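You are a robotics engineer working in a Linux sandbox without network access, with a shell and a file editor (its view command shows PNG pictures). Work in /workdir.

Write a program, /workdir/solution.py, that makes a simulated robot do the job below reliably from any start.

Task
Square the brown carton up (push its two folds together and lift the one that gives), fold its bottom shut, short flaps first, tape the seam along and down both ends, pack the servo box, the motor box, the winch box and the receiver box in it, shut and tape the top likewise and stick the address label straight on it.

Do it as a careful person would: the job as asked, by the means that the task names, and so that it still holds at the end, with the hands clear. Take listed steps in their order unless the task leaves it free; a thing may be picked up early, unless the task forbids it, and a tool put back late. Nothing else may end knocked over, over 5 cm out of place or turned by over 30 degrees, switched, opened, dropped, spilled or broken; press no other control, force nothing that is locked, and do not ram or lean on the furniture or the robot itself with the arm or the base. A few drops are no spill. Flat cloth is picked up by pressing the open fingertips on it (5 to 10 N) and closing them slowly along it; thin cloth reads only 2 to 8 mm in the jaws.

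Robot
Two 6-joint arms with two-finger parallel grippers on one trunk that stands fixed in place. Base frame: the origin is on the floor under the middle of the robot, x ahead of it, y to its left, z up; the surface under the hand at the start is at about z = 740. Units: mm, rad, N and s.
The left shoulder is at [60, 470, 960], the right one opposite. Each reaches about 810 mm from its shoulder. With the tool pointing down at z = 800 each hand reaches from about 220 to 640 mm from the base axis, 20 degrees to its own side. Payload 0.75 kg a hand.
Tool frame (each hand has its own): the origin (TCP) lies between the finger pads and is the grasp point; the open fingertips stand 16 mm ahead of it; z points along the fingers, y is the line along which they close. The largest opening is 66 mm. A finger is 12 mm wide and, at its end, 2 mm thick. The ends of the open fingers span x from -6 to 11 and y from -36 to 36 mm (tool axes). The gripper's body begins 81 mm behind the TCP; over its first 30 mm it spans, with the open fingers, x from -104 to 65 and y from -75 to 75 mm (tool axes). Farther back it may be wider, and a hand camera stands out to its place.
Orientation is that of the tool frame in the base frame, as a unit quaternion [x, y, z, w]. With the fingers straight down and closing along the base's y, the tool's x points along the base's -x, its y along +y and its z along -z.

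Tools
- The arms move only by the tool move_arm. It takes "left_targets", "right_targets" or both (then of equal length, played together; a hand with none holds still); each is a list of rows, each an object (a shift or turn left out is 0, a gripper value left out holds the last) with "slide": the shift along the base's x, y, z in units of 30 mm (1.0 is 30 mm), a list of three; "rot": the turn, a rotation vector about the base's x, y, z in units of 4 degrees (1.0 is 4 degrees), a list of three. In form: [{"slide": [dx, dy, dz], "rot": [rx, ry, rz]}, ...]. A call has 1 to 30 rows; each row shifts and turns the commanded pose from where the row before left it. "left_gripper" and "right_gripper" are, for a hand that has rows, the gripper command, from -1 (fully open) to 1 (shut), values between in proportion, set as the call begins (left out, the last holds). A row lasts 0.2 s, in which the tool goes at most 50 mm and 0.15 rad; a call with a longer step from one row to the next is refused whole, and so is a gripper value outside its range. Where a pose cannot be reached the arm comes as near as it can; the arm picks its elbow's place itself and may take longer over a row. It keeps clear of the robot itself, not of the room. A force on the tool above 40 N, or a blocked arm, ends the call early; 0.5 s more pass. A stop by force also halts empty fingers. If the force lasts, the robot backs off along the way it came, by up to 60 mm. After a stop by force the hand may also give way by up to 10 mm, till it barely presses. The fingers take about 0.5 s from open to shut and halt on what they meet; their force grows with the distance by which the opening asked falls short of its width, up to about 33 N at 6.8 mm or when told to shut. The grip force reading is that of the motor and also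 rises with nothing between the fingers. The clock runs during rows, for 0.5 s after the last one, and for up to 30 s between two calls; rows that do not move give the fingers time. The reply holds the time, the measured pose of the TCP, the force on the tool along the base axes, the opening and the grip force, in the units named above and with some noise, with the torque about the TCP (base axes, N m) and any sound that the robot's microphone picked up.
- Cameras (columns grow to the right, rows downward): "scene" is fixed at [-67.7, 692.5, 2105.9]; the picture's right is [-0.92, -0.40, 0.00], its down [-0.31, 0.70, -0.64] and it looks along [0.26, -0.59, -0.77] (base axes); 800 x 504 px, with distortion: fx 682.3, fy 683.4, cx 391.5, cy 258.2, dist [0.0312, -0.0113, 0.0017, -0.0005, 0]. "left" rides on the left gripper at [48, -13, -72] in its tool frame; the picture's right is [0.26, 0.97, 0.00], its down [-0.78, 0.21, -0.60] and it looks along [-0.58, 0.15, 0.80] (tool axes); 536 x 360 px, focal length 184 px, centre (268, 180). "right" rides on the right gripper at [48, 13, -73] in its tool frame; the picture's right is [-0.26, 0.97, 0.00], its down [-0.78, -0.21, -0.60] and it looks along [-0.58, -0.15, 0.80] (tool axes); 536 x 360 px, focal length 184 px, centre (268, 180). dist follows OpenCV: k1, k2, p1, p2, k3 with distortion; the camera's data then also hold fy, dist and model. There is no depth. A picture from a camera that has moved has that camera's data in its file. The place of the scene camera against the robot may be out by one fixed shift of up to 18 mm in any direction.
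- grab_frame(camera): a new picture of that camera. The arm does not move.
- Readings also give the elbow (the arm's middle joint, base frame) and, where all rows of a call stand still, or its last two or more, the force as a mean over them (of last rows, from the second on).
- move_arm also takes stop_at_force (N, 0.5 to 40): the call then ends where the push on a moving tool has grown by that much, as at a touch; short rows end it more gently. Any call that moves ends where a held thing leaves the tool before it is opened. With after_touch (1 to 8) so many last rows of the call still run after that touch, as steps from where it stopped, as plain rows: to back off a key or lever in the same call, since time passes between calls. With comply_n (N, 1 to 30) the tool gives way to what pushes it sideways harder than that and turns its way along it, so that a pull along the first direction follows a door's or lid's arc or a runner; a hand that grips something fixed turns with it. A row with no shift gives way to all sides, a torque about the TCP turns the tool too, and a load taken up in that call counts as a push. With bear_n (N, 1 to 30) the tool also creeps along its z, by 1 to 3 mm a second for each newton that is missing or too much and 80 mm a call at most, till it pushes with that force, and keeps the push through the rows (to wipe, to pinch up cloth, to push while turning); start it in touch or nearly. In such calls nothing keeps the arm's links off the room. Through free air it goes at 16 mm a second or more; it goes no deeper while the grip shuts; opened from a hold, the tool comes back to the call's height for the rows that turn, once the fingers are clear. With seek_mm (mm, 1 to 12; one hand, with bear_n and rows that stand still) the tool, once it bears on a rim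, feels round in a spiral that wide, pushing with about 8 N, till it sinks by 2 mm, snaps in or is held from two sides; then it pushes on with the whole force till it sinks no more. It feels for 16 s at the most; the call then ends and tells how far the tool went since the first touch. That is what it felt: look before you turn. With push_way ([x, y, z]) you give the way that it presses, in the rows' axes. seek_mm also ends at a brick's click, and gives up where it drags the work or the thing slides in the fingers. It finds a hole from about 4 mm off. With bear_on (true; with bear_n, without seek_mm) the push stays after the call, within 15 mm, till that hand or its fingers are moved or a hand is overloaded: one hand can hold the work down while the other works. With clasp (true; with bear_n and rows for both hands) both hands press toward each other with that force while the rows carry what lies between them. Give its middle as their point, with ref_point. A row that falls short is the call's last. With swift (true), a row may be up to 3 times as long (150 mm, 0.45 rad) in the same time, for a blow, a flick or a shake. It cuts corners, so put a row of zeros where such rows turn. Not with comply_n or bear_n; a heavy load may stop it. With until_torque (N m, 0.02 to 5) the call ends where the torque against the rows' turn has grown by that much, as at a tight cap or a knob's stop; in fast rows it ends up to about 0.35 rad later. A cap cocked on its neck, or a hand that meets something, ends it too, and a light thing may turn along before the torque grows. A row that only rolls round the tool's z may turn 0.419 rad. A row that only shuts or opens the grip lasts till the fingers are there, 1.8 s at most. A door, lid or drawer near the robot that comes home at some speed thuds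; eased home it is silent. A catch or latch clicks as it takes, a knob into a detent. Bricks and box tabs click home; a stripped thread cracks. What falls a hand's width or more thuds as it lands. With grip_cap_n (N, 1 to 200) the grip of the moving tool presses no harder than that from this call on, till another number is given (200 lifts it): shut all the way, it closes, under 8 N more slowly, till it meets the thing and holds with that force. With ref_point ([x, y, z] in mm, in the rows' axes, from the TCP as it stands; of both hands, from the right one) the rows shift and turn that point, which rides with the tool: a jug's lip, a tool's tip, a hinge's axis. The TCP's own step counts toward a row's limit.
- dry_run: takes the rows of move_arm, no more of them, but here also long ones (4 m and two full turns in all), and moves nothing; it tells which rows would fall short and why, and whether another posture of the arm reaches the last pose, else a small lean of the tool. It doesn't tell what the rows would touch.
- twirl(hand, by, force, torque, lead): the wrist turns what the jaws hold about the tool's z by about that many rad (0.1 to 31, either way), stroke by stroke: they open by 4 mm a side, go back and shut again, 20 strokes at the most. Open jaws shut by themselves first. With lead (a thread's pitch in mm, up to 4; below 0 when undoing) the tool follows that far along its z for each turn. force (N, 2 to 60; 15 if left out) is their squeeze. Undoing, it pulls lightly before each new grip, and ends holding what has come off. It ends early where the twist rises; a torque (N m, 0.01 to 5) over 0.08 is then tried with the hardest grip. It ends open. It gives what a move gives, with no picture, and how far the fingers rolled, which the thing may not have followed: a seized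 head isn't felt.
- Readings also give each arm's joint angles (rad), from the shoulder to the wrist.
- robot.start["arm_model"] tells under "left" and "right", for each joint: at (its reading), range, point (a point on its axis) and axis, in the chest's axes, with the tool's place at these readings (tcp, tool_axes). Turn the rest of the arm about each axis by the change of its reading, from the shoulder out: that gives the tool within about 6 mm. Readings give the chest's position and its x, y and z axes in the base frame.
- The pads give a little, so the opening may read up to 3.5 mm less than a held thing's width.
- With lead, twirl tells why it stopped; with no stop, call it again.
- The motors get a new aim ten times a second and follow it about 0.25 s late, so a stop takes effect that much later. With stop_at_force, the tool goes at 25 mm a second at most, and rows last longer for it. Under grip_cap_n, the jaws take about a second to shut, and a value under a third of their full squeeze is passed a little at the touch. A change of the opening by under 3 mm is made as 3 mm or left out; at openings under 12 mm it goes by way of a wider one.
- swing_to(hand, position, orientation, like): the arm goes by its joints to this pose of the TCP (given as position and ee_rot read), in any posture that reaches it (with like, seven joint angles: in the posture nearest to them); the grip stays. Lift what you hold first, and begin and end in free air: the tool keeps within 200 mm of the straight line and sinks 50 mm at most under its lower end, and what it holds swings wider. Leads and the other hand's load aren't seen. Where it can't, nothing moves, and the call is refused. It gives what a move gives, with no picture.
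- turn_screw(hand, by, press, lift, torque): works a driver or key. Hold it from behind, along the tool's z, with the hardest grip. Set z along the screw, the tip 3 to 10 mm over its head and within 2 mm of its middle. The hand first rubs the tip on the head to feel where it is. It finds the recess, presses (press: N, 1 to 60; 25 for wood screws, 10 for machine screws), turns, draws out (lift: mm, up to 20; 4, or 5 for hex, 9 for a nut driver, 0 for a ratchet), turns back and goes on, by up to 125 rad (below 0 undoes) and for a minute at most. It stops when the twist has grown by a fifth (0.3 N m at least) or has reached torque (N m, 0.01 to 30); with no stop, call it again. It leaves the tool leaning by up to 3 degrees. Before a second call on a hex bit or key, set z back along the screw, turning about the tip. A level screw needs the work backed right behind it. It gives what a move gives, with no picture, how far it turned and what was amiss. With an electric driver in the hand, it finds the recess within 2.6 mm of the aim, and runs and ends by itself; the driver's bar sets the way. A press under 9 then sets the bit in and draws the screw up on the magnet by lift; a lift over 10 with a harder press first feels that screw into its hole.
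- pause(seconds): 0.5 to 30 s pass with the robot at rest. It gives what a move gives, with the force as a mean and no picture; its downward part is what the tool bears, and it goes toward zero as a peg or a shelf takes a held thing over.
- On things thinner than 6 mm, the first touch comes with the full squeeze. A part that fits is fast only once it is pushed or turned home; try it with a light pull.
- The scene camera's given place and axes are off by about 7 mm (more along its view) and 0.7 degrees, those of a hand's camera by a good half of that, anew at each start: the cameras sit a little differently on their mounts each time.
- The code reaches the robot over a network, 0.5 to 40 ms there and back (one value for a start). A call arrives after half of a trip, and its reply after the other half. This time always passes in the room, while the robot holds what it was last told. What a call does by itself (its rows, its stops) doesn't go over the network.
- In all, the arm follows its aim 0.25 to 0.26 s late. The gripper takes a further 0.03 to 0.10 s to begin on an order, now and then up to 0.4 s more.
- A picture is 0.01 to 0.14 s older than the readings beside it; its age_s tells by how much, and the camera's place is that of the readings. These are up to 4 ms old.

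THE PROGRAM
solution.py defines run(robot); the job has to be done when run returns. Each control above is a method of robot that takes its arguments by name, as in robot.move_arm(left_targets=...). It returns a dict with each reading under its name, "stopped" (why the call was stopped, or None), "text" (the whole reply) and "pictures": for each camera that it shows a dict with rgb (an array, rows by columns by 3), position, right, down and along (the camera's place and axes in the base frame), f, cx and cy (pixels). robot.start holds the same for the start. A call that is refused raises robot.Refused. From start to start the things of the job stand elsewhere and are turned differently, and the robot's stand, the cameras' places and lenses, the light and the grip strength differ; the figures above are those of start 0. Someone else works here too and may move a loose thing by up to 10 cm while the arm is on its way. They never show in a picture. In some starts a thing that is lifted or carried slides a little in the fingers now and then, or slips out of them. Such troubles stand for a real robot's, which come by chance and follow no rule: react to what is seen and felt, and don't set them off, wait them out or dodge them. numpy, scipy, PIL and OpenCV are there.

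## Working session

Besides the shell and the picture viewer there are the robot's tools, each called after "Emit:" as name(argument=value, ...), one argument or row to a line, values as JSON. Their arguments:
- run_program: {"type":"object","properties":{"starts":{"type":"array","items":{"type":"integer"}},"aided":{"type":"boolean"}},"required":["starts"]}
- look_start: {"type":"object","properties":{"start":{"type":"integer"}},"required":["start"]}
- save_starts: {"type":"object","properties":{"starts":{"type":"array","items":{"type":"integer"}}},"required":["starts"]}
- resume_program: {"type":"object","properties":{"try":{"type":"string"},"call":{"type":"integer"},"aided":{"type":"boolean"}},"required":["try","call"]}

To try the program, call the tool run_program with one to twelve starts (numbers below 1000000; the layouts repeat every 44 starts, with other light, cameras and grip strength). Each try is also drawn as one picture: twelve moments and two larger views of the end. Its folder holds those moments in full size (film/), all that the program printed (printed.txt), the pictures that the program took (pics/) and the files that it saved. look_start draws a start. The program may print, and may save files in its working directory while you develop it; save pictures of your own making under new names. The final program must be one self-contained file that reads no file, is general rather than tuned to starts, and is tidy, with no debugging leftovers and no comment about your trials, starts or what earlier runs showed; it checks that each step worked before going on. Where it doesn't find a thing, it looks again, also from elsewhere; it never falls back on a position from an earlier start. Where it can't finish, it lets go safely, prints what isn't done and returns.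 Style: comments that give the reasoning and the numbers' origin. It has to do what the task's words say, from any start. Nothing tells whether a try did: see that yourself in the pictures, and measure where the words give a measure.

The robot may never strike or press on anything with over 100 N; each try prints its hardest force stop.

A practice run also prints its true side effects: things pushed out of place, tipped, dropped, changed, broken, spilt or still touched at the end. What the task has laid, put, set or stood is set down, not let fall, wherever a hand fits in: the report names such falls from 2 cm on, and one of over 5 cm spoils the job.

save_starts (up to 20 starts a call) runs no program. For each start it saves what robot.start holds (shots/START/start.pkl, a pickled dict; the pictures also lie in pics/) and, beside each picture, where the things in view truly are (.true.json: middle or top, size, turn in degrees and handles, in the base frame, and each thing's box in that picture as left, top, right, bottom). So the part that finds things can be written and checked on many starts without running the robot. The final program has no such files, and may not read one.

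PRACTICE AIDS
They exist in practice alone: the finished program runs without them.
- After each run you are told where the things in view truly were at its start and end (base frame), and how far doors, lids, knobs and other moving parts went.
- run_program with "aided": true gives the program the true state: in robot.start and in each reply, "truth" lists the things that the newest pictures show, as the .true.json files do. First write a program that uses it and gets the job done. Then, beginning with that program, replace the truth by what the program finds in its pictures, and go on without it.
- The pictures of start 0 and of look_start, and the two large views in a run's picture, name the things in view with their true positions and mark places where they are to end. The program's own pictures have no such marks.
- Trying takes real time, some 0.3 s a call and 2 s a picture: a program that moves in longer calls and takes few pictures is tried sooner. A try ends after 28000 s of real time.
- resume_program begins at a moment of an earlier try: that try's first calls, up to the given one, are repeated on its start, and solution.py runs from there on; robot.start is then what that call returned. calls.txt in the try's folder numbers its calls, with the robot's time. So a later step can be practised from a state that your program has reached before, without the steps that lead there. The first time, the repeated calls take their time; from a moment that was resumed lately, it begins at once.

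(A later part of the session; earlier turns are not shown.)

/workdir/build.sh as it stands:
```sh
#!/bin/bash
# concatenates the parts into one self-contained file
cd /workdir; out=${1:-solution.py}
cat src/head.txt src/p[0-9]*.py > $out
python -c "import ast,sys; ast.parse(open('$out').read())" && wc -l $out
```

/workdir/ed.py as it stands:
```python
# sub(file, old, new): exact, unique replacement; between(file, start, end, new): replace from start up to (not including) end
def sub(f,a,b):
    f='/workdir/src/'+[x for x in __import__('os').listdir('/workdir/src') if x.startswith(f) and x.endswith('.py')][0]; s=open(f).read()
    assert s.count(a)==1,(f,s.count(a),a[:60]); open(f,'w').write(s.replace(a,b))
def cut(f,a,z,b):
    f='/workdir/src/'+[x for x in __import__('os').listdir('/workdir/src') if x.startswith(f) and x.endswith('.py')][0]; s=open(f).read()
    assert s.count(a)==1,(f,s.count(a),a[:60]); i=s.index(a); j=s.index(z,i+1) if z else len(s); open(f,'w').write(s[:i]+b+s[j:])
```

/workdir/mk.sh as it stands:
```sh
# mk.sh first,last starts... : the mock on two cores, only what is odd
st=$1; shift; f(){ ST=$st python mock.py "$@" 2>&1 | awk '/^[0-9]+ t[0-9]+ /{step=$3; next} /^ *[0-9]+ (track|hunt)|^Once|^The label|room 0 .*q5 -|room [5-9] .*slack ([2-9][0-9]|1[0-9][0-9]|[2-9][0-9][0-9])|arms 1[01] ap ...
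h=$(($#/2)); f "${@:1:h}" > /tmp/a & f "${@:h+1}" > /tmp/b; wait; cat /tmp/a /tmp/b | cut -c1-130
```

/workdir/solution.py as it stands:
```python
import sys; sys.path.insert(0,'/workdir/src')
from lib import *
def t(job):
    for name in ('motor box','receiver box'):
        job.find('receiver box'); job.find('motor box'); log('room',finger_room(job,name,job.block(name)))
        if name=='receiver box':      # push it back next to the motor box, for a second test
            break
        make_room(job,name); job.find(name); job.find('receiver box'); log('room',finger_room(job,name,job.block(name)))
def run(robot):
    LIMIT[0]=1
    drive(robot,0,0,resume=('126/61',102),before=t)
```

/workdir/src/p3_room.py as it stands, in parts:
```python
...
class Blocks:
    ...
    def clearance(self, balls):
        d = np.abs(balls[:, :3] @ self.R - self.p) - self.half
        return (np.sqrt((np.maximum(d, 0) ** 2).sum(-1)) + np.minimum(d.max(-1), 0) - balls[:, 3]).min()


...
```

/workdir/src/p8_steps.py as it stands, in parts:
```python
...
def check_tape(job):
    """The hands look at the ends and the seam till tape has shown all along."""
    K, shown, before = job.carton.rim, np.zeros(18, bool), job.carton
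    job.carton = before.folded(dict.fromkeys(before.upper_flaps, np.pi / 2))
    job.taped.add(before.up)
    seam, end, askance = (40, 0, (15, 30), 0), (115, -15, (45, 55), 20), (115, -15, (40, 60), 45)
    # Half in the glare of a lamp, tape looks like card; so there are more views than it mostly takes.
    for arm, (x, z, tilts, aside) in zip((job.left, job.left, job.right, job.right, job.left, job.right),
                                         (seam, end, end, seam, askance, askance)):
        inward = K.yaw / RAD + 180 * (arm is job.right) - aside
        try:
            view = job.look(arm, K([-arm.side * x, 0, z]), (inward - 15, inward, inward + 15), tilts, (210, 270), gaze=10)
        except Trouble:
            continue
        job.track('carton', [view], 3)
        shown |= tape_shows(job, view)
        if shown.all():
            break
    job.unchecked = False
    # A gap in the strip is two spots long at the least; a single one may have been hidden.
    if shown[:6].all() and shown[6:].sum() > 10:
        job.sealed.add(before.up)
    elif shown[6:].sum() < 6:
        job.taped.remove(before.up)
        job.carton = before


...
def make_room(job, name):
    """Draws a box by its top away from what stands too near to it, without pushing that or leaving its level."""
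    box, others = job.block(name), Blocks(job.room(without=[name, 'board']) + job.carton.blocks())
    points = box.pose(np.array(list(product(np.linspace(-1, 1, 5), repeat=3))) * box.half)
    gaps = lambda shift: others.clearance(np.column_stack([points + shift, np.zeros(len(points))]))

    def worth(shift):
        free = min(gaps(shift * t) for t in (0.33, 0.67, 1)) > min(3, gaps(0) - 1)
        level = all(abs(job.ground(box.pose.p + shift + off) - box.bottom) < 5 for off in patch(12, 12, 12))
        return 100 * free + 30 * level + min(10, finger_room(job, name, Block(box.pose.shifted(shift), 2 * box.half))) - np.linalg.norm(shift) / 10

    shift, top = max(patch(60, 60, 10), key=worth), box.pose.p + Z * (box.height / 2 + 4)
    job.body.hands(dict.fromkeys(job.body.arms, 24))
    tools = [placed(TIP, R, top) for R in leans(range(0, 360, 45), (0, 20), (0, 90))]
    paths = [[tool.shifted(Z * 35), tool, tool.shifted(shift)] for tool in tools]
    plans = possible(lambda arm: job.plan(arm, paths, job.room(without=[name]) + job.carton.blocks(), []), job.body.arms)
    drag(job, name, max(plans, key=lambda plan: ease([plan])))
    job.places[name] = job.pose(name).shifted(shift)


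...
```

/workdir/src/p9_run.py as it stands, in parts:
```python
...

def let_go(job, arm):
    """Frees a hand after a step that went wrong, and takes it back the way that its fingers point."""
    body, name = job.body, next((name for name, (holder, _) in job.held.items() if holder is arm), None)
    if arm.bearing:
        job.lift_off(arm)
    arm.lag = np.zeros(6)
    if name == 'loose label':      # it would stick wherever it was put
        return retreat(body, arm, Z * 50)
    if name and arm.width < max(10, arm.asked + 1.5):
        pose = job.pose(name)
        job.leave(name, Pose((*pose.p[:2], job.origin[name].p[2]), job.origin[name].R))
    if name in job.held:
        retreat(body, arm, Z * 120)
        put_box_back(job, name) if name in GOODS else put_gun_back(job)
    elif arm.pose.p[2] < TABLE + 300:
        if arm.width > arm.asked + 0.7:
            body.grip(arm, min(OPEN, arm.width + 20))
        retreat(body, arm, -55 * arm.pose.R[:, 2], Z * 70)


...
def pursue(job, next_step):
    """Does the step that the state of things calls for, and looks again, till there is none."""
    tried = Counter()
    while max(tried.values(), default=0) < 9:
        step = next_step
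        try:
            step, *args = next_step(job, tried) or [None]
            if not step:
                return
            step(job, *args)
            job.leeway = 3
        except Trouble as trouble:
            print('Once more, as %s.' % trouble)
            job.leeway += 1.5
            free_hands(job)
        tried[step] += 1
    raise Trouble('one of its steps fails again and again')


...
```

```bash
cd /workdir && python - <<'E'
from ed import *
sub('p8','''    gaps = lambda shift: others.clearance(np.column_stack([points + shift, np.zeros(len(points))]))

    def worth(shift):
        free = min(gaps(shift * t) for t in (0.33, 0.67, 1)) > min(3, gaps(0) - 1)
''','''
    def gap(shift):
        return others.clearance(np.column_stack([points + shift, np.zeros(len(points))]))

    def worth(shift):
        free = min(gap(shift * t) for t in (0.33, 0.67, 1)) > min(3, gap(0) - 1)
''')
sub('p9','''def let_go(job, arm):''','''# A view that shows too little may also leave a fit without a solution, or a search without a result.
FAULTS = Trouble, ValueError, LookupError, np.linalg.LinAlgError, cv2.error


def let_go(job, arm):''')
sub('p9','''                break
            except Trouble:
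                pass''','''                break
            except FAULTS:
                pass''')
sub('p9','''        except Trouble as trouble:
            print('Once more''','''        except FAULTS as trouble:
            print('Once more''')
E
cat src/p5_eye.py src/p6_things.py
```

```text
# ---------------------------------------------------------------- seeing

# Colours as red, green and blue, where the grey table has 1 in each.
PAINTS = {'table': (1, 1, 1), 'card': (1.22, 0.98, 0.69), 'wood': (1.4, 1.18, 0.88), 'dark': (0.3, 0.3, 0.3),
          'white': (1.6, 1.6, 1.6), 'orange': (1.05, 0.66, 0.26), 'red': (1.2, 0.42, 0.38), 'blue': (0.5, 0.72, 1.1),
          'green': (0.5, 0.85, 0.52), 'yellow': (1.45, 1.22, 0.3)}
PAINT = {name: k for k, name in enumerate(PAINTS)}
# Brightness and two colour differences. Shadows on grey change the first alone.
CHANNELS = np.array([[1 / 3, 1 / 3, 1 / 3], [1, -1, 0], [0, 1, -1]])
LOOKS = np.array(list(PAINTS.values())) @ CHANNELS.T


def tint(looks):
    """The colour differences for a brightness of 1; in the dark, where they are mostly grain, they are damped."""
    return looks[..., 1:] / (looks[..., :1] + 0.05)


def slope(profile):
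    return (profile[:, 3:-1] - profile[:, 1:-3] + (profile[:, 4:] - profile[:, :-4]) / 2) / 1.5


def part_of(change, expected):
    return (change @ expected[..., None])[..., 0] / ((expected ** 2).sum(1, keepdims=True) + 0.01)


class Unknown:
    """Numbers that the pictures are to tell; each begins at 0 and may be off by about its spread."""

    def __init__(self, spread):
        self.spread = np.array(spread, float)
        self.x = np.zeros(len(self.spread))

    def varied(self, function):
        """What the function gives with each free number raised by a little, in turn."""
        found = []
        for k in np.flatnonzero(self.spread):
            self.x[k] += LITTLE
            found.append(function())
            self.x[k] -= LITTLE
        return found


LITTLE = 0.01


class Solid:
    """A convex body of one colour."""

    def __init__(self, corners, paint):
        self.corners, self.paint = np.array(corners, float), PAINT[paint]
        planes = ConvexHull(self.corners).equations
        self.planes = planes[np.unique(planes.round(3) + 0.0, axis=0, return_index=True)[1]]
        on = np.abs(self.corners @ self.planes[:, :3].T + self.planes[:, 3]) < 0.02
        self.edges = np.array([self.corners[[i, j]] for i in range(len(on)) for j in range(i) if (on[i] & on[j]).sum() > 1])


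def cuboid(low, high, paint):
    return Solid(list(product(*zip(low, high))), paint)


class Thing(Unknown):
    """Solids that move as one, about a first guess of their pose."""

    def __init__(self, solids, guess, spread=(0,) * 6):
        super().__init__(spread)
        self.solids, self.guess = solids, guess

    @property
    def pose(self):
        return Pose(self.guess.p + self.x[:3], turn(self.x[3:6] * RAD) @ self.guess.R)

    def poses(self):
        return [self.pose] * len(self.solids)

    def moved(self, motion):
        thing = copy(self)
        thing.guess, thing.x = motion @ self.pose, np.r_[[0.0] * 6, self.x[6:]]
        return thing


def stacked(things):
    """Axes and places of all the things' solids."""
    poses = [pose for thing in things for pose in thing.poses()]
    return np.array([pose.R for pose in poses]), np.array([pose.p for pose in poses])


class View:
    """A picture without distortion or colour cast. `camera` gives its pose from the `unknowns`."""

    def __init__(self, picture, grey, camera, unknowns=()):
        rgb = np.asarray(picture['rgb'], np.float32)
        self.f, self.centre = picture['f'], vec(picture['cx'], picture['cy'])
        if picture.get('dist') is not None:
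            ideal, real = ([[self.f, 0, self.centre[0]], [0, fy, self.centre[1]], [0, 0, 1]] for fy in (self.f, picture['fy']))
            rgb = cv2.undistort(rgb, np.array(real), np.array(picture['dist'], float), None, np.array(ideal))
        self.image = (rgb / grey @ CHANNELS.T).astype(np.float32)
        self.camera, self.unknowns = camera, list(unknowns)
        self.clear = np.zeros(rgb.shape[:2], np.float32)      # 0 where the robot is in the way
        self.clear[3:-3, 3:-3] = 1

    def frozen(self):
        """The same view with the camera taken as known."""
        view, camera = copy(self), self.camera()
        view.camera, view.unknowns = lambda: camera, []
        return view

    def pixels(self, points, camera=None):
        local = (camera or self.camera()).local(points)
        return self.f * local[..., :2] / np.maximum(local[..., 2:], 1) + self.centre

    def blank(self, image, points, camera, grow=0):
        """Sets all within the outline round these points to 0."""
        outline = cv2.convexHull(np.clip(self.pixels(points, camera), -5000, 5000).round().astype(np.int32))
        cv2.fillConvexPoly(image, outline, 0)
        cv2.polylines(image, [outline], True, 0, 2 * grow + 1)

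    def hide_balls(self, balls):
        camera = self.camera()
        ring = np.array([rz(a)[0] for a in np.arange(8) * np.pi / 4]) * 1.1
        for *middle, radius in balls[camera.local(balls[:, :3])[:, 2] > balls[:, 3]]:
            self.blank(self.clear, middle + ring @ frame(middle - camera.p, x=camera.R[:, 0]).T * (radius + 3), camera)

    def likeness(self, paint):
        """How much each pixel has this colour, from 0 to 1. Glare makes colours paler."""
        image = cv2.blur(self.image, (3, 3))
        seen, own = tint(image), (LOOKS[paint, 1:] / LOOKS[paint, 0]).astype(np.float32)
        if not own.any():
            return np.clip(image[..., 0] / LOOKS[paint, 0], 0, 1) ** 2 * (np.abs(seen).sum(-1) < 0.25)
        strength = np.linalg.norm(own)
        nearest = np.clip(seen @ own / strength ** 2, 0.75, 1.25)[..., None] * own
        return np.exp(-((seen - nearest) ** 2).sum(-1) / (0.02 + 0.22 * strength) ** 2)

    def cast(self, things, pixels):
        """Depth, solid (or -1) and face normal of what shows at these pixels."""
        camera = self.camera()
        rays = np.column_stack([(pixels - self.centre) / self.f, np.ones(len(pixels))]) @ np.linalg.inv(camera.R)
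        depth, which, normal = np.full(len(rays), np.inf), np.full(len(rays), -1), np.zeros((len(rays), 3))
        solids = [pair for thing in things for pair in zip(thing.solids, thing.poses())]
        for k, (solid, pose) in enumerate(solids):
            normals = solid.planes[:, :3] @ pose.R.T
            slope = normals @ rays.T + 1e-12
            t = -(solid.planes[:, 3] + normals @ (camera.p - pose.p))[:, None] / slope
            entries = np.where(slope < 0, t, -np.inf)
            entry = entries.max(0)
            hit = (entry > 0) & (entry < depth) & (entry < np.where(slope > 0, t, np.inf).min(0))
            depth[hit], which[hit], normal[hit] = entry[hit], k, normals[entries[:, hit].argmax(0)]
        return depth, which, normal


def sampled(image, pixels):
    """The image between its pixels; 0 outside."""
    flat = np.clip(pixels.reshape(-1, 2), -9, 2000).astype(np.float32)
    flat = np.resize(flat, (len(flat) // 1000 + 1, 1000, 2))
    values = cv2.remap(image, flat, None, cv2.INTER_LINEAR).reshape(-1, *image.shape[2:])
    return values[:pixels[..., 0].size].reshape(pixels.shape[:-1] + image.shape[2:])


class Edges:
    """Points on those edges of the things that should show in a view, and how the picture changes across them."""

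    def __init__(self, view, things, sought, reach):
        self.view, camera = view, view.camera()
        solids = [solid for thing in things for solid in thing.solids]
        self.owner = np.array([k for k, thing in enumerate(things) for _ in thing.solids])
        R, p = stacked(things)
        index = np.concatenate([[k] * len(s.edges) for k, s in enumerate(solids) if things[self.owner[k]] in sought])
        ends = np.concatenate([s.edges for k, s in enumerate(solids) if things[self.owner[k]] in sought])
        # A point for every 6 pixels of an edge, but no nearer together than 4 mm.
        world = ends @ R[index].transpose(0, 2, 1) + p[index, None]
        apart_px = np.linalg.norm(np.diff(view.pixels(world), axis=1)[:, 0], axis=1)
        counts = np.minimum(apart_px / 6, np.linalg.norm(ends[:, 1] - ends[:, 0], axis=1) / 4).round().astype(int)
        edge = np.repeat(np.arange(len(ends)), counts)
        part = (np.arange(len(edge)) - np.repeat(np.cumsum(counts) - counts, counts) + 0.5) / counts[edge]
        self.solid, self.local = index[edge], ends[edge, 0] + part[:, None] * (ends[edge, 1] - ends[edge, 0])
        points = self.points(R, p)
        self.at, self.depth = view.pixels(points), camera.local(points)[:, 2]
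        along = view.pixels(points + 0.01 * (world[edge, 1] - world[edge, 0])) - self.at
        # A step across is a pixel, or up to three where a thing is so near that a pixel is under 1.4 mm.
        self.across = along[:, ::-1] * (1, -1) / (np.linalg.norm(along, axis=1, keepdims=True) + 1e-9)
        self.across *= np.clip(1.4 * view.f / np.maximum(self.depth, 20), 1, 3)[:, None]
        self.keep((self.depth > 20) & (sampled(view.clear, self.at) > 0.99))

        # What lies on either side tells whether an edge shows, and as a change of colour or of shade alone.
        here, a, b = (view.cast(things, self.at + side * self.across) for side in (0, -1.2, 1.2))
        paints = np.array([solid.paint for solid in solids] + [PAINT['table']])
        self.sides = np.stack([LOOKS[paints[a[1]]], LOOKS[paints[b[1]]]], axis=1)
        self.plain = paints[a[1]] == paints[b[1]]
        stepped = np.abs(np.minimum(a[0], 5000) - np.minimum(b[0], 5000)) > 15 + 0.05 * self.depth
        creased = (a[1] >= 0) & (b[1] >= 0) & (((a[2] * b[2]).sum(1) < 0.7) | stepped)
        self.keep((here[0] > self.depth - 2) & (~self.plain | creased & (reach < 8)))

        # Where a glossy face glares, its colour tells nothing.
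        for side, own in zip((-3, 3), self.sides.transpose(1, 0, 2)):
            looks = sampled(view.image, self.at + side * self.across)
            self.plain |= (np.abs(own[:, 1:]).sum(1) > 0.55) & (looks[:, 0] > 1.35) & (np.abs(tint(looks)).sum(1) < 0.15)

        self.step = np.linalg.norm(self.across, axis=1)
        self.grain = view.f / self.depth / self.step      # steps to a millimetre
        self.offsets = np.arange(-reach, reach + 1.0)
        line = self.at[:, None] + np.arange(-reach - 2, reach + 3)[:, None] * self.across[:, None]
        beside = self.across[:, None, ::-1] * (1.5, -1.5)
        profile = sum(sampled(view.image, line + k * beside) for k in (-1, 0, 1)) / 3
        light = np.clip((profile[:, 4:, 0] + profile[:, :-4, 0]) / 2, 0.35, 1.0)
        change = np.diff(self.sides, axis=1)[:, 0]
        change[np.abs(change[:, 1:]).sum(1) > 0.3, 0] = 0
        # The plain change places an edge best; that of the tint also shows where one side lies in shadow.
        coloured = np.maximum(part_of(slope(profile), change) / light,
                              0.8 * part_of(slope(tint(profile)), np.diff(tint(self.sides), axis=1)[:, 0]))
        self.strength = np.where(self.plain[:, None], np.abs(slope(profile)[..., 0]) * 2 / light, coloured)
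        clear = sampled(view.clear, line)
        self.strength *= (clear[:, 4:] > 0.99) & (clear[:, :-4] > 0.99)

    def keep(self, wanted):
        for name in ('solid', 'local', 'at', 'depth', 'across', 'sides', 'plain'):
            if hasattr(self, name):
                setattr(self, name, getattr(self, name)[wanted])

    def points(self, R, p):
        return (R[self.solid] @ self.local[..., None])[..., 0] + p[self.solid]

    def place(self, R, p, camera):
        """How many steps across each point has moved since the picture was read."""
        return ((self.view.pixels(self.points(R, p), camera) - self.at) * self.across).sum(1) / self.step ** 2

    def match(self, place, width):
        """How far each point is from the likeliest edge within about `width` steps, and how distinct that edge is."""
        before, peak, after = self.strength[:, :-2], self.strength[:, 1:-1], self.strength[:, 2:]
        miss = self.offsets[1:-1] + 0.5 * (before - after) / np.minimum(before + after - 2 * peak, -1e-6) - place[:, None]
        distinct = np.clip((peak - 0.12) / 0.35, 0, 1) * (peak >= before) * (peak > after)
        trust = distinct / (1 + (miss / width) ** 2) ** 2
        best = np.arange(len(miss)), (trust * np.sqrt(np.clip(peak, 0, 1))).argmax(1)
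        return np.where(trust[best] > 0, miss[best], 0), trust[best]


class Match(namedtuple('Match', 'shown part doubt support')):
    """How many points of a thing's colour edges should show, what part of them does, by about how many mm
    (a degree counts as one) its pose may be off, and by how many points all its edges speak for it."""

    @property
    def score(self):
        return self.part * self.shown / (self.shown + 10)

    @property
    def sure(self):
        return self.part > 0.75 and self.shown > 20 and self.doubt < 4

    @property
    def refuted(self):
        return self.shown > 25 and self.part < 0.6


def fit(views, things, sought, widths=(8, 4, 2, 1.2)):
    """Moves the sought things and the views' unknowns till the edges match, looking ever less far for them."""
    unknowns = list({id(u): u for u in [*sought, *(u for view in views for u in view.unknowns)]}.values())
    free = [(u, k) for u in unknowns for k in np.flatnonzero(u.spread)]
    columns = {id(u): [j for j, (owner, _) in enumerate(free) if owner is u] for u in unknowns}
    prior = np.array([u.spread[k] ** -2 for u, k in free])
    for width in widths:
        edges = [Edges(view, things, sought, int(2 * width + 2)) for view in views]
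        for _ in range(4):
            normal, pull = np.diag(prior), -prior * [u.x[k] for u, k in free]
            R, p = stacked(things)
            moved = [pair for thing in sought for pair in thing.varied(lambda: stacked(things))]
            for edge in edges:
                view, camera = edge.view, edge.view.camera()
                place = edge.place(R, p, camera)
                miss, trust = edge.match(place, width)
                cameras = [c for u in view.unknowns for c in u.varied(view.camera)]
                own = [j for u in [*sought, *view.unknowns] for j in columns[id(u)]]
                varied = [edge.place(*pair, camera) for pair in moved] + [edge.place(R, p, c) for c in cameras]
                J = (np.reshape(varied, (len(own), len(place))) - place) / LITTLE
                # Neighbouring points err alike, and the shapes are true to about a millimetre.
                weight = trust * np.where(edge.plain, 0.3, 1) / (0.5 + width + (1.5 * edge.grain) ** 2) / 2
                normal[np.ix_(own, own)] += J * weight @ J.T
                pull[own] += J @ (weight * miss)
            for (u, k), step in zip(free, np.linalg.solve(normal, pull)):
                u.x[k] += step
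    R, p = stacked(things)
    tally = np.zeros((len(things), 3))
    for edge in edges:
        found = edge.match(edge.place(R, p, edge.view.camera()), 1.5 + edge.grain[:, None])[1] > 0.25
        # An edge of shade alone often fails to show, so its absence counts less.
        support = np.where(found, 1, np.where(edge.plain, -1, -1.5))
        np.add.at(tally, edge.owner[edge.solid], np.column_stack([~edge.plain, found & ~edge.plain, support]))
    variance = np.diag(np.linalg.inv(normal))
    return [Match(shown, found / max(shown, 1), np.sqrt(sum(variance[j] for j in columns[id(thing)] if free[j][1] < 6)), support)
            for thing in sought for shown, found, support in [tally[things.index(thing)]]]


def search(views, others, thing, shifts, turns):
    """Tries the thing at all these shifts and turns about the upright. Gives it where its colour shows best,
    for each turn, the best first."""
    parts = [(solid, pose) for solid, pose in zip(thing.solids, thing.poses()) if solid.paint != PAINT['dark']]
    paints = {solid.paint for solid, _ in parts}
    rng = np.random.default_rng(0)
    inside = np.vstack([pose(rng.dirichlet([0.15] * len(solid.corners), 100 // len(parts)) @ solid.corners) for solid, pose in parts])
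    middle = inside.mean(0)
    # The colour has to end where the thing does.
    rim = inside[ConvexHull(inside[:, :2]).vertices]
    outside = np.vstack([rim, (rim + np.roll(rim, 1, 0)) / 2])
    outside += 22 * (outside - middle) * (1, 1, 0) / np.linalg.norm((outside - middle)[:, :2], axis=1, keepdims=True)
    points = (np.vstack([inside, outside]) - middle).astype(np.float32)
    weights = np.r_[[1 / len(inside)] * len(inside), [-0.4 / len(outside)] * len(outside)]
    scores = np.zeros((len(turns), len(shifts)))
    for view in views:
        camera = view.camera()
        like = np.max([view.likeness(paint) for paint in paints], axis=0)
        pro, contra = view.clear.copy(), view.clear.copy()
        for other in others:
            for solid, pose in zip(other.solids, other.poses()):
                corners = pose(solid.corners)
                if camera.local(corners)[:, 2].min() > 20:
                    if any(np.abs(LOOKS[solid.paint, 1:] - LOOKS[paint, 1:]).sum() < 0.15 for paint in paints):
                        view.blank(pro, corners, camera)
                    if np.linalg.norm(corners - camera.p, axis=1).min() < np.linalg.norm(middle - camera.p) - 40:
                        view.blank(contra, corners, camera)
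        evidence = cv2.blur((like * pro - 0.5 * (1 - like) * contra).astype(np.float32), (3, 3))
        places = camera.local(middle + shifts).astype(np.float32)[:, None]
        for k, angle in enumerate(turns):
            local = places + points @ (rz(angle).T @ camera.R).astype(np.float32)
            scores[k] += sampled(evidence, view.f * local[..., :2] / np.maximum(local[..., 2:], 1) + view.centre.astype(np.float32)) @ weights
    return [thing.moved(placed(middle, rz(turns[k]), middle + shifts[scores[k].argmax()])) for k in np.argsort(-scores.max(1))]


def likeliest(views, others, candidates, widths=(8, 4, 2, 1.2), enough=0.9, odd=lambda thing: 0):
    """Fits the candidates in turn till one matches well; gives the best match, and its thing. `odd` counts against one."""
    fits = []
    for thing in candidates:
        fits.append((fit(views, others + [thing], [thing], widths)[0], thing))
        if fits[-1][0].score > enough and not odd(thing):
            break
    return max(fits, key=lambda found: found[0].support - odd(found[1]))


def patch(x, y, step):
    """Shifts along the table, up to x and y either way."""
    return np.array([(u, v, 0) for u in np.arange(-(x // step), x // step + 1) for v in np.arange(-(y // step), y // step + 1)]) * step

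# ---------------------------------------------------------------- the things' shapes

def drum(middle, radius, low, high, paint):
    ring = [(middle[0] + radius * np.cos(a), middle[1] + radius * np.sin(a)) for a in np.arange(20) * np.pi / 10]
    return Solid([(x, y, z) for x, y in ring for z in (low, high)], paint)


def centred(size, paint):
    return cuboid(-np.array(size) / 2, np.array(size) / 2, paint)


def finger(side, width):
    """The front 46 mm of a finger, a wedge with a knife edge, as its pictures show it."""
    corners = [(x, 0, 16) for x in (-2.4, 8)] + [(x, y, -30) for x in (-18, 16.7) for y in (4.2, 21.9)]
    return (np.array(corners) + Y * width / 2) * (1, side, 1)


# Sizes as measured on pictures. The goods, in the order of the task, lie with their long side along y.
GOODS = {'servo box': 'blue', 'motor box': 'red', 'winch box': 'green', 'receiver box': 'yellow'}
SIZES = {'servo box': (48, 66, 32), 'motor box': (44, 68, 40), 'winch box': (46, 64, 36), 'receiver box': (44, 60, 24),
         'board': (190, 200, 9), 'label': (114, 76, 0.5)}
SHAPES = {name: [centred(SIZES[name], paint)] for name, paint in {**GOODS, 'board': 'wood', 'label': 'white'}.items()}
# The feeder, in the frame of the label that lies on it.
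SHAPES['feeder'] = SHAPES['label'] + [cuboid((-23.5, -60, -75), (85, 60, -1), 'dark')]
# Held by one end, the label bends 13 degrees down after its first third.
SHAPES['loose label'] = [cuboid((0, -38, 0), (38, 38, 0.5), 'white'),
                         Solid(Pose((38, 0, 0), ry(13 * RAD))(list(product((0, 76), (-38, 38), (0, 0.5)))), 'white')]
# The tape gun lying on its side: origin in its middle, x toward the roller, z up.
SHAPES['tape gun'] = [drum((38.5, 8.2), 55, -24, 23.6, 'orange'), drum((38.5, 8.2), 36.5, -24.5, 24.1, 'red'),
                      cuboid((-154, -28.8, -14), (-22, -8.6, 14), 'red')]
ON_TABLE = vec(1, 1, 0, 0, 0, 0.5)      # a spread for what can only slide and turn


class HeldThing(Thing):
    """Between the jaws a thing can slide along them and swivel, but hardly move across."""

    def __init__(self, solids, tool, guess, spread):
        super().__init__(solids, guess, spread * vec(1, 0.15, 1, 0.2, 1.5, 0.3))
        self.tool = tool

    @property
    def pose(self):
        return self.tool @ nudge(self.x) @ self.guess


class CartonThing(Thing):
    """The carton with its shear and its flaps' angles as further unknowns."""

    FLAPS = list(product(WALLS, ('top', 'bottom')))
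    PLATES = [cuboid((0, -length / 2, -CARD / 2), (height, length / 2, CARD / 2), 'card')
              for _, length, height in Carton(Pose()).plates().values()]

    def __init__(self, carton, spread=(0,) * 6, shear=0, flaps=None):
        super().__init__(self.PLATES, Pose(carton.middle), [*spread, shear] + [(flaps or {}).get(f, 0) for f in self.FLAPS])
        self.first = Carton(self.guess.inv() @ carton.pose, carton.shear, carton.folds)

    @property
    def carton(self):
        first = self.first
        folds = {flap: first.folds.get(flap, 0) + x * RAD for flap, x in zip(self.FLAPS, self.x[7:])}
        return Carton(self.pose @ first.pose, first.shear + self.x[6] * RAD, folds)

    def poses(self):
        return [pose for pose, _, _ in self.carton.plates().values()]


# ---------------------------------------------------------------- the cameras

def nominal_mount(hand):
    s = SIDE[hand]
    return Pose((48.3, -12.75 * s, -72.6), frame((-0.577, 0.153 * s, 0.802), x=(0.256 * s, 0.967, 0)))


def table_grey(pictures):
    """The table's colour in a camera: of all that is neither dark nor glaring, it is the bluest wide patch."""
    rgb = np.concatenate([cv2.blur(p['rgb'], (5, 5))[::4, ::4].reshape(-1, 3) for p in pictures]).astype(float) + 1
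    light = rgb.mean(1)
    rgb = rgb[(light > 0.5 * np.percentile(light, 80)) & (rgb.max(1) < 240)]
    blueness = rgb[:, 2] / rgb[:, 0]
    low, high = np.percentile(blueness, (80, 95))
    return np.median(rgb[(blueness >= low) & (blueness <= high)], axis=0)


class Eyes:
    """The three cameras, with the errors of their places, of their lenses and of the joints' readings."""

    def __init__(self, body):
        self.body = body
        self.grey = {}
        self.slack = 0      # by how many mm the scene camera may yield to the hands' cameras
        self.joints = {hand: Unknown([1.6] * 6 + [3.5, 3.5, 2, 0.25, 0.25, 0]) for hand in SIDE}      # see Arm.correct
        # Shift and turn of each camera, and per cent of its focal length.
        self.errors = {name: Unknown([3] * 3 + [0.3] * 3 + [1.5]) for name in SIDE}
        self.errors['scene'] = Unknown([12] * 3 + [0.6] * 3 + [1])

    def error(self, name):
        x = self.errors[name].x
        return nudge(x) @ Pose(R=np.diag([1 + x[6] / 100] * 2 + [1]))

    def shoot(self, name):
        """A picture, with the arms as they stood."""
        return name, self.body.robot.grab_frame(camera=name)['pictures'][name], [arm.holding() for arm in self.body.arms]

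    def view(self, name, picture, arms):
        if name == 'scene':
            given = Pose(picture['position'], np.column_stack([picture[k] for k in ('right', 'down', 'along')]))
            stray = Unknown([self.slack] * 3 + [0] * 3)
            view = View(picture, self.grey[name], lambda: given @ nudge(stray.x) @ self.error(name), [stray, self.errors[name]])
        else:
            own, errors, mount = next(arm for arm in arms if arm.hand == name), self.joints[name], nominal_mount(name)
            stray = Unknown([0.8] * 3 + [0.13] * 3)      # what play and sag leave over
            view = View(picture, self.grey[name], lambda: own.correct(errors.x).pose @ nudge(stray.x) @ mount @ self.error(name),
                        [stray, errors, self.errors[name]])
        for arm in arms:
            balls = arm.correct(self.joints[arm.hand].x).balls()
            own_hand = len(hand_balls(0)) * (arm.hand == name)
            view.hide_balls(balls[own_hand:])
            for side in (1, -1) if own_hand else ():
                root = [(x, side * (arm.width / 2 + y), z) for x, y, z in
                        ((19, 42, -42), (-26, 6, -62), (-26, 45, -62), (15, 6, -66), (19, 45, -62))]
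                view.blank(view.clear, arm.pose(np.vstack([finger(side, arm.width), root])), view.camera(), 4)
        return view

    def own_fingers(self, hand, pictures):
        """A view and a thing that tie a camera to its open fingers, which alone stay dark in all its pictures.

        They are put high up, out of the way of all else.
        """
        aloft = Pose((0, 5000 * SIDE[hand], 5000))
        fingers = Thing([Solid(finger(side, OPEN), 'dark') for side in (1, -1)], aloft)
        for solid in fingers.solids:
            solid.edges = solid.edges[solid.edges[..., 2].max(1) > 0]
        picture = dict(pictures[0], rgb=np.percentile([p['rgb'] for p in pictures], 75, axis=0))
        return View(picture, self.grey[hand], lambda: aloft @ nominal_mount(hand) @ self.error(hand), [self.errors[hand]]), fingers


# Postures that look at the table from many sides, picked so that together they tell each joint's error.
SURVEY = {'left': [(0.2, 0.8, 1.0, 1.1, 1.5, 2.3), (0.5, 0.7, 1.1, 0.6, 1.6, 0.4), (1.5, 0.6, 1.2, -0.7, 1.1, 1.6),
                   (1.3, 0.2, 2.1, -1.3, 0.7, -1.2), (0.7, 0.0, 2.2, 1.6, 0.6, 0.3), (0.3, 0.5, 1.4, 0.6, 1.2, -2.0)],
          'right': [(0.0, -0.1, 2.4, 1.1, 1.1, 0.3), (1.6, -0.3, 2.7, -1.2, 1.1, 0.3), (1.2, 0.8, 0.9, -0.7, 1.6, -0.6),
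                    (1.5, 0.9, 1.0, -1.0, 1.9, -2.0), (0.3, 0.7, 1.0, 0.3, 1.7, -2.5), (0.3, 0.6, 1.2, 0.1, 1.6, -1.5),
                    (0.5, 0.3, 1.8, -0.6, 1.7, 0.2), (-0.2, -0.5, 2.7, 0.9, 0.7, -2.0)]}
PARKED = {'left': vec(-0.5, -0.5, 2.1, 0, 1.2, 0), 'right': vec(-0.2, -0.5, 2.1, 0, 1.2, 0)}
# Before anything is found: the height of the things on the table, the leaflet behind them and the wall on the right.
UNSEEN_ROOM = [span(Pose(), (150, -900, 600), (1000, 900, 830)), span(Pose(), (-400, -1200, 400), (1200, -680, 2000)),
               span(Pose((610, 0, TABLE), ry(25 * RAD)), (0, -600, 0), (300, 200, 320))]


def survey(body, eyes):
    shots = []
    body.hands({arm: OPEN for arm in body.arms})
    for arm in body.arms:
        travel(body, arm, PARKED[arm.hand], UNSEEN_ROOM, margin=45, step=45)
    for arm in body.arms:
        shots.append(eyes.shoot('scene'))
        for q in SURVEY[arm.hand]:
            travel(body, arm, vec(*q), UNSEEN_ROOM, margin=45, step=45)
            shots.append(eyes.shoot(arm.hand))
        shots.append(eyes.shoot('scene'))
        travel(body, arm, PARKED[arm.hand], UNSEEN_ROOM, margin=45, step=45)
    return shots + [eyes.shoot('right')]


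def calibrate(eyes, shots):
    """Finds the things in the survey's pictures, and with them the errors of the joints and cameras."""
    pictures = {name: [picture for camera, picture, _ in shots if camera == name] for name in eyes.errors}
    eyes.grey = {name: table_grey(pictures[name]) for name in pictures}
    near, fingers = map(list, zip(*[eyes.own_fingers(hand, pictures[hand]) for hand in SIDE]))
    fit(near, fingers, fingers, (12, 6, 3, 1.5))
    views = [eyes.view(*shot) for shot in shots]
    # The flat carton is wide enough to be found while the cameras are still centimetres off.
    carton = CartonThing(Carton(Pose((430, -150, TABLE)), 3 * RAD), 25 * ON_TABLE, shear=1)
    things = search(views, [], carton, patch(160, 200, 20), np.arange(-24, 25, 8) * RAD)[:1]
    fit(views + near, things + fingers, things + fingers, (20, 14, 8, 4))
    views = [eyes.view(*shot) for shot in shots]
    fixed, names = [view.frozen() for view in views], ['carton']

    def add(name, place, shifts, turns):
        candidates = search(fixed, things, Thing(SHAPES[name], Pose(place), 15 * ON_TABLE), shifts, np.array(turns) * RAD)
        things.append(likeliest(fixed, things, candidates[:5], (6, 3), 0.75)[1])
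        names.append(name)
        return things[-1].pose.p

    board = add('board', (390, 130, TABLE + 4.5), patch(160, 220, 14), range(-30, 31, 10))
    for name in GOODS:
        add(name, board + Z * (4.5 + SIZES[name][2] / 2), patch(120, 120, 8), range(-75, 91, 15))
    add('feeder', vec(board[0] + 185, board[1] - 20, TABLE + 75), patch(80, 120, 10), range(-30, 31, 10))
    add('tape gun', vec(500, -550, TABLE + 29), patch(220, 200, 14), range(-50, 61, 10))
    matches = fit(views + near, things + fingers, things + fingers, (5, 3, 2, 1.2))
    if matches[0].part < 0.8:
        raise Trouble('the flat carton does not show clearly enough to set the cameras by')
    for unknown in (*eyes.joints.values(), *eyes.errors.values()):
        unknown.spread[:] = 0
    eyes.slack = 2
    return dict(zip(names, things)), dict(zip(names, matches))
```

```bash
cd /workdir && bash mk.sh 1,10 3 5 2>&1 | tail; ./build.sh && python -c "import solution" && cp solution.py old/clean_129.py && cp -r src old/src_129 && awk 'length>150' solution.py | wc -l
```

```text
   run_tape: MOCK: arms 9 apart at 126
   run_tape: MOCK: arms 7 apart at 349
3 DONE 406 calls 929 s; cpu 21
   run_tape: MOCK: arms 9 apart at 130
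5 DONE 368 calls 865 s; cpu 18
2912 solution.py
1
```

Emit:
run_program(
  starts=[24,25,26,27],
)

```text
start 24: the program ran to its end; ended at 1255 s after 912 calls; force stops 0; side effects: none; picture: runs/129_start24/film.png
truly, at the start (base frame, mm): brown carton middle [395.0, -98.0, 742.0], turned -90.0 degrees; servo box middle [293.0, 207.0, 765.0], turned -90.0 degrees; brown carton inside top [350.0, -98.0, 828.0], turned -90.0 degrees; motor box middle [293.0, 107.0, 769.0], turned -90.0 degrees; winch box middle [387.0, 207.0, 767.0], turned -90.0 degrees; receiver box middle [387.0, 107.0, 761.0], turned -90.0 degrees; address label middle [519.0, 132.0, 815.0], turned -90.0 degrees; brown carton left bottom flap middle [305.0, -63.0, 749.0], turned to 0.0 degrees (shut 90.0, open 0.0); brown carton front bottom flap middle [301.0, -98.0, 742.0], turned to 0.0 degrees (shut 90.0, open 0.0); brown carton left wall middle [395.0, -63.0, 749.0], turned to 2.0 degrees (shut 90.0, open 0.0); brown carton left top flap middle [485.0, -63.0, 749.0], turned to 0.0 degrees (shut 90.0, open 0.0); brown carton back bottom flap middle [301.0, -268.0, 752.0], turned to 0.0 degrees (shut 90.0, open 0.0); brown carton front top flap middle [489.0, -98.0, 742.0], turned to 0.0 degrees (shut 90.0, open 0.0); brown carton back wall middle [395.0, -268.0, 752.0], turned to 178.0 degrees (shut 90.0, open 0.0); brown carton right bottom flap middle [305.0, -303.0, 745.0], turned to -0.0 degrees (shut 90.0, open 0.0); brown carton right wall middle [395.0, -303.0, 745.0], turned to 2.0 degrees (shut 90.0, open 0.0)
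truly, at the end (base frame, mm): brown carton middle [398.0, -65.0, 792.0], turned -38.0 degrees; address label middle [371.0, -103.0, 845.0], turned -128.0 degrees; red tape gun middle [419.0, -503.0, 769.0], turned 10.0 degrees; brown carton right top flap middle [406.0, -183.0, 839.0], turned to 89.9 degrees (shut 90.0, open 0.0); brown carton back top flap middle [318.0, -169.0, 843.0], turned to 89.8 degrees (shut 90.0, open 0.0); brown carton back wall middle [292.0, -203.0, 792.0], turned to 90.7 degrees (shut 90.0, open 0.0); brown carton right wall middle [440.0, -210.0, 792.0], turned to 89.3 degrees (shut 90.0, open 0.0)
truly, parts that move: brown carton left bottom flap turns from 90 (shut) to 0 (open) degrees: 0 at the start, -30.3 to 99.8 on the way, 89.7 at the end; brown carton front bottom flap turns from 90 (shut) to 0 (open) degrees: 0 at the start, -1.8 to 90.3 on the way, 90 at the end; brown carton left wall turns from 90 (shut) to 0 (open) degrees: 2 at the start, 2 to 125.8 on the way, 89.3 at the end; brown carton left top flap turns from 90 (shut) to 0 (open) degrees: 0 at the start, 0 to 92.1 on the way, 89.9 at the end; brown carton back bottom flap turns from 90 (shut) to 0 (open) degrees: 0 at the start, -18 to 90.3 on the way, 90 at the end; brown carton front top flap turns from 90 (shut) to 0 (open) degrees: 0 at the start, -15.8 to 90.3 on the way, 90.2 at the end; brown carton back wall turns from 90 (shut) to 0 (open) degrees: 178 at the start, 45 to 178 on the way, 90.7 at the end; brown carton right bottom flap turns from 90 (shut) to 0 (open) degrees: -0 at the start, -2.3 to 104.5 on the way, 89.7 at the end
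The label lies 3 mm from the middle of its flap and 0 degrees from straight.

start 25: the program ran to its end; ended at 1364 s after 963 calls; force stops 0; side effects: none; picture: runs/129_start25/film.png
truly, at the start (base frame, mm): brown carton middle [444.0, -53.0, 742.0], turned -77.0 degrees; servo box middle [390.0, 246.0, 765.0], turned -85.0 degrees; brown carton inside top [400.0, -63.0, 828.0], turned -77.0 degrees; motor box middle [398.0, 146.0, 769.0], turned -85.0 degrees; winch box middle [483.0, 254.0, 767.0], turned -85.0 degrees; receiver box middle [492.0, 154.0, 761.0], turned -85.0 degrees; address label middle [628.0, 198.0, 815.0], turned -87.0 degrees; goods board middle [441.0, 200.0, 744.0], turned -85.0 degrees; brown carton front bottom flap middle [352.0, -75.0, 742.0], turned to 0.0 degrees (shut 90.0, open 0.0); brown carton left bottom flap middle [348.0, -40.0, 749.0], turned to 0.0 degrees (shut 90.0, open 0.0); brown carton back bottom flap middle [391.0, -240.0, 752.0], turned to 0.0 degrees (shut 90.0, open 0.0); brown carton left wall middle [436.0, -19.0, 749.0], turned to 2.0 degrees (shut 90.0, open 0.0); brown carton back wall middle [482.0, -219.0, 752.0], turned to 178.0 degrees (shut 90.0, open 0.0); brown carton left top flap middle [523.0, 1.0, 749.0], turned to 0.0 degrees (shut 90.0, open 0.0); brown carton front top flap middle [535.0, -32.0, 742.0], turned to 0.0 degrees (shut 90.0, open 0.0); label feeder middle [653.0, 200.0, 777.0], turned -87.0 degrees
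truly, at the end (base frame, mm): brown carton middle [482.0, -68.0, 792.0], turned -39.0 degrees; address label middle [455.0, -104.0, 845.0], turned -129.0 degrees; brown carton back wall middle [375.0, -205.0, 792.0], turned to 91.3 degrees (shut 90.0, open 0.0); brown carton back top flap middle [402.0, -172.0, 843.0], turned to 89.8 degrees (shut 90.0, open 0.0); red tape gun middle [613.0, -445.0, 769.0], turned 15.0 degrees; brown carton right top flap middle [489.0, -187.0, 839.0], turned to 89.9 degrees (shut 90.0, open 0.0); brown carton right wall middle [523.0, -214.0, 792.0], turned to 88.7 degrees (shut 90.0, open 0.0)
truly, parts that move: brown carton front bottom flap turns from 90 (shut) to 0 (open) degrees: 0 at the start, 0 to 90.3 on the way, 90 at the end; brown carton left bottom flap turns from 90 (shut) to 0 (open) degrees: 0 at the start, -39.4 to 97.6 on the way, 89.7 at the end; brown carton back bottom flap turns from 90 (shut) to 0 (open) degrees: 0 at the start, -15.6 to 90.3 on the way, 90 at the end; brown carton left wall turns from 90 (shut) to 0 (open) degrees: 2 at the start, 2 to 122.1 on the way, 88.7 at the end; brown carton back wall turns from 90 (shut) to 0 (open) degrees: 178 at the start, 45 to 178 on the way, 91.3 at the end; brown carton left top flap turns from 90 (shut) to 0 (open) degrees: 0 at the start, -0.2 to 91.5 on the way, 89.9 at the end; brown carton front top flap turns from 90 (shut) to 0 (open) degrees: 0 at the start, -15.7 to 90.3 on the way, 90.2 at the end; brown carton back top flap turns from 90 (shut) to 0 (open) degrees: 0 at the start, 0 to 90.3 on the way, 89.8 at the end
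The label lies 2 mm from the middle of its flap and 0 degrees from straight.

start 26: the program ran to its end; ended at 1305 s after 906 calls; force stops 0; side effects: none; picture: runs/129_start26/film.png
truly, at the start (base frame, mm): brown carton middle [395.0, -248.0, 742.0], turned -90.0 degrees; servo box middle [293.0, 57.0, 765.0], turned -90.0 degrees; brown carton inside top [350.0, -248.0, 828.0], turned -90.0 degrees; motor box middle [293.0, -43.0, 769.0], turned -90.0 degrees; winch box middle [387.0, 57.0, 767.0], turned -90.0 degrees; receiver box middle [387.0, -43.0, 761.0], turned -90.0 degrees; address label middle [519.0, -18.0, 815.0], turned -90.0 degrees; goods board middle [340.0, 7.0, 744.0], turned -90.0 degrees; label feeder middle [545.0, -18.0, 777.0], turned -90.0 degrees; brown carton back wall middle [395.0, -418.0, 752.0], turned to 178.0 degrees (shut 90.0, open 0.0); brown carton back bottom flap middle [301.0, -418.0, 752.0], turned to 0.0 degrees (shut 90.0, open 0.0); brown carton front bottom flap middle [301.0, -248.0, 742.0], turned to 0.0 degrees (shut 90.0, open 0.0); brown carton left wall middle [395.0, -213.0, 749.0], turned to 2.0 degrees (shut 90.0, open 0.0); brown carton left bottom flap middle [305.0, -213.0, 749.0], turned to 0.0 degrees (shut 90.0, open 0.0); brown carton back top flap middle [489.0, -418.0, 752.0], turned to 0.0 degrees (shut 90.0, open 0.0); brown carton front top flap middle [489.0, -248.0, 742.0], turned to 0.0 degrees (shut 90.0, open 0.0)
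truly, at the end (base frame, mm): brown carton middle [405.0, -191.0, 792.0], turned -38.0 degrees; address label middle [379.0, -228.0, 845.0], turned -127.0 degrees; brown carton back top flap middle [327.0, -296.0, 843.0], turned to 89.8 degrees (shut 90.0, open 0.0); brown carton right top flap middle [415.0, -309.0, 839.0], turned to 89.9 degrees (shut 90.0, open 0.0); brown carton back wall middle [301.0, -330.0, 792.0], turned to 91.1 degrees (shut 90.0, open 0.0); red tape gun middle [420.0, -652.0, 769.0], turned 11.0 degrees; brown carton right wall middle [449.0, -335.0, 792.0], turned to 88.9 degrees (shut 90.0, open 0.0); brown carton front top flap middle [379.0, -225.0, 843.0], turned to 90.2 degrees (shut 90.0, open 0.0); brown carton left top flap middle [291.0, -211.0, 839.0], turned to 89.9 degrees (shut 90.0, open 0.0); brown carton left wall middle [257.0, -186.0, 792.0], turned to 88.9 degrees (shut 90.0, open 0.0)
truly, parts that move: brown carton back wall turns from 90 (shut) to 0 (open) degrees: 178 at the start, 45 to 178 on the way, 91.1 at the end; brown carton back bottom flap turns from 90 (shut) to 0 (open) degrees: 0 at the start, -16.1 to 90.3 on the way, 90 at the end; brown carton front bottom flap turns from 90 (shut) to 0 (open) degrees: 0 at the start, -1 to 90.3 on the way, 90 at the end; brown carton left wall turns from 90 (shut) to 0 (open) degrees: 2 at the start, 2 to 135 on the way, 88.9 at the end; brown carton left bottom flap turns from 90 (shut) to 0 (open) degrees: 0 at the start, -42.1 to 95.9 on the way, 89.7 at the end; brown carton back top flap turns from 90 (shut) to 0 (open) degrees: 0 at the start, 0 to 90.3 on the way, 89.8 at the end; brown carton front top flap turns from 90 (shut) to 0 (open) degrees: 0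 at the start, -15.2 to 90.3 on the way, 90.2 at the end; brown carton left top flap turns from 90 (shut) to 0 (open) degrees: 0 at the start, 0 to 98.3 on the way, 89.9 at the end
Once more, as the carton has slid from under the fingers.
The label lies 2 mm from the middle of its flap and 1 degrees from straight.

start 27: the program ran to its end; ended at 1306 s after 971 calls; force stops 0; side effects: none; picture: runs/129_start27/film.png
truly, at the start (base frame, mm): brown carton middle [449.0, -160.0, 742.0], turned -81.0 degrees; servo box middle [391.0, 149.0, 765.0], turned -86.0 degrees; brown carton inside top [405.0, -167.0, 828.0], turned -81.0 degrees; motor box middle [398.0, 49.0, 769.0], turned -86.0 degrees; winch box middle [485.0, 155.0, 767.0], turned -86.0 degrees; receiver box middle [492.0, 55.0, 761.0], turned -86.0 degrees; address label middle [627.0, 109.0, 815.0], turned -82.0 degrees; brown carton front bottom flap middle [356.0, -174.0, 742.0], turned to 0.0 degrees (shut 90.0, open 0.0); brown carton left bottom flap middle [355.0, -139.0, 749.0], turned to 0.0 degrees (shut 90.0, open 0.0); brown carton left wall middle [444.0, -125.0, 749.0], turned to 2.0 degrees (shut 90.0, open 0.0); brown carton back bottom flap middle [382.0, -342.0, 752.0], turned to 0.0 degrees (shut 90.0, open 0.0); brown carton back wall middle [474.0, -328.0, 752.0], turned to 178.0 degrees (shut 90.0, open 0.0); brown carton left top flap middle [533.0, -112.0, 749.0], turned to 0.0 degrees (shut 90.0, open 0.0); brown carton front top flap middle [542.0, -146.0, 742.0], turned to 0.0 degrees (shut 90.0, open 0.0); brown carton back top flap middle [567.0, -314.0, 752.0], turned to 0.0 degrees (shut 90.0, open 0.0); goods board middle [441.0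, 102.0, 744.0], turned -86.0 degrees
truly, at the end (base frame, mm): brown carton middle [471.0, -98.0, 792.0], turned -39.0 degrees; address label middle [444.0, -134.0, 845.0], turned -128.0 degrees; red tape gun middle [539.0, -546.0, 769.0], turned -6.0 degrees; brown carton back wall middle [364.0, -235.0, 792.0], turned to 91.7 degrees (shut 90.0, open 0.0); brown carton back top flap middle [391.0, -201.0, 843.0], turned to 89.8 degrees (shut 90.0, open 0.0); brown carton right top flap middle [477.0, -217.0, 839.0], turned to 89.9 degrees (shut 90.0, open 0.0); brown carton right wall middle [511.0, -244.0, 792.0], turned to 88.3 degrees (shut 90.0, open 0.0)
truly, parts that move: brown carton front bottom flap turns from 90 (shut) to 0 (open) degrees: 0 at the start, -1.5 to 90.3 on the way, 90 at the end; brown carton left bottom flap turns from 90 (shut) to 0 (open) degrees: 0 at the start, -42.6 to 95.1 on the way, 89.7 at the end; brown carton left wall turns from 90 (shut) to 0 (open) degrees: 2 at the start, 2 to 135 on the way, 88.3 at the end; brown carton back bottom flap turns from 90 (shut) to 0 (open) degrees: 0 at the start, -15.8 to 90.3 on the way, 90 at the end; brown carton back wall turns from 90 (shut) to 0 (open) degrees: 178 at the start, 45 to 178 on the way, 91.7 at the end; brown carton left top flap turns from 90 (shut) to 0 (open) degrees: 0 at the start, 0 to 93.9 on the way, 89.9 at the end; brown carton front top flap turns from 90 (shut) to 0 (open) degrees: 0 at the start, -17.1 to 90.3 on the way, 90.2 at the end; brown carton back top flap turns from 90 (shut) to 0 (open) degrees: 0 at the start, -0.2 to 90.3 on the way, 89.8 at the end
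The label lies 3 mm from the middle of its flap and 1 degrees from straight.
```

```bash
cd /workdir && cat t47.py && python t47.py 129_start24 129_start25 129_start26 129_start27
```

```text
# montage of the tape-check pictures (and the last picture) of each try of a run, from pics/ alone
import sys,glob,re,cv2,numpy as np
rows=[]
for d in sorted(sum((glob.glob(f'/workdir/runs/{a.replace("/","_start")}') + glob.glob(f'/workdir/runs/{a}_start*') for a in sys.argv[1:]),[])):
    kinds=[l.split()[-1] for l in open(d+'/calls.txt') if re.match(r'\d+ ',l)]
    pics=sorted((int(re.search(r'/(\d+)_',f[len(d)+4:])[1]),f) for f in glob.glob(d+'/pics/*.png'))
    grabs=[k+1 for k,x in enumerate(kinds) if x=='grab_frame']; pics=[f for n,f in pics if n>0]
    assert len(pics)==len(grabs),(len(pics),len(grabs))
    single=lambda n:kinds[n-2]!='grab_frame'
    seq=[(n,f,f.split('_')[-1][0]) for n,f in zip(grabs,pics)]; tiles=[]
    for i in range(len(seq)-2):
        a=seq[i:i+3]
        if a[0][0]>200 and ''.join(x[2] for x in a)=='llr' and all(single(x[0]) for x in a):
            if a[2][0]-a[0][0]<16: tiles+=[(n,f) for n,f,_ in a]
    ims=[]
    for n,f in tiles:
        im=cv2.imread(f)[0:250,128:408].copy(); cv2.putText(im,f'{d.split("/")[-1]} {n}',(2,12),0,.45,(0,255,255),1); ims.append(im)
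    for k in range(0,max(len(ims),1),6): rows.append(np.hstack((ims[k:k+6]+[np.zeros((250,280,3),np.uint8)]*6)[:6]))
cv2.imwrite('/workdir/v/a.png',np.vstack(rows))
```

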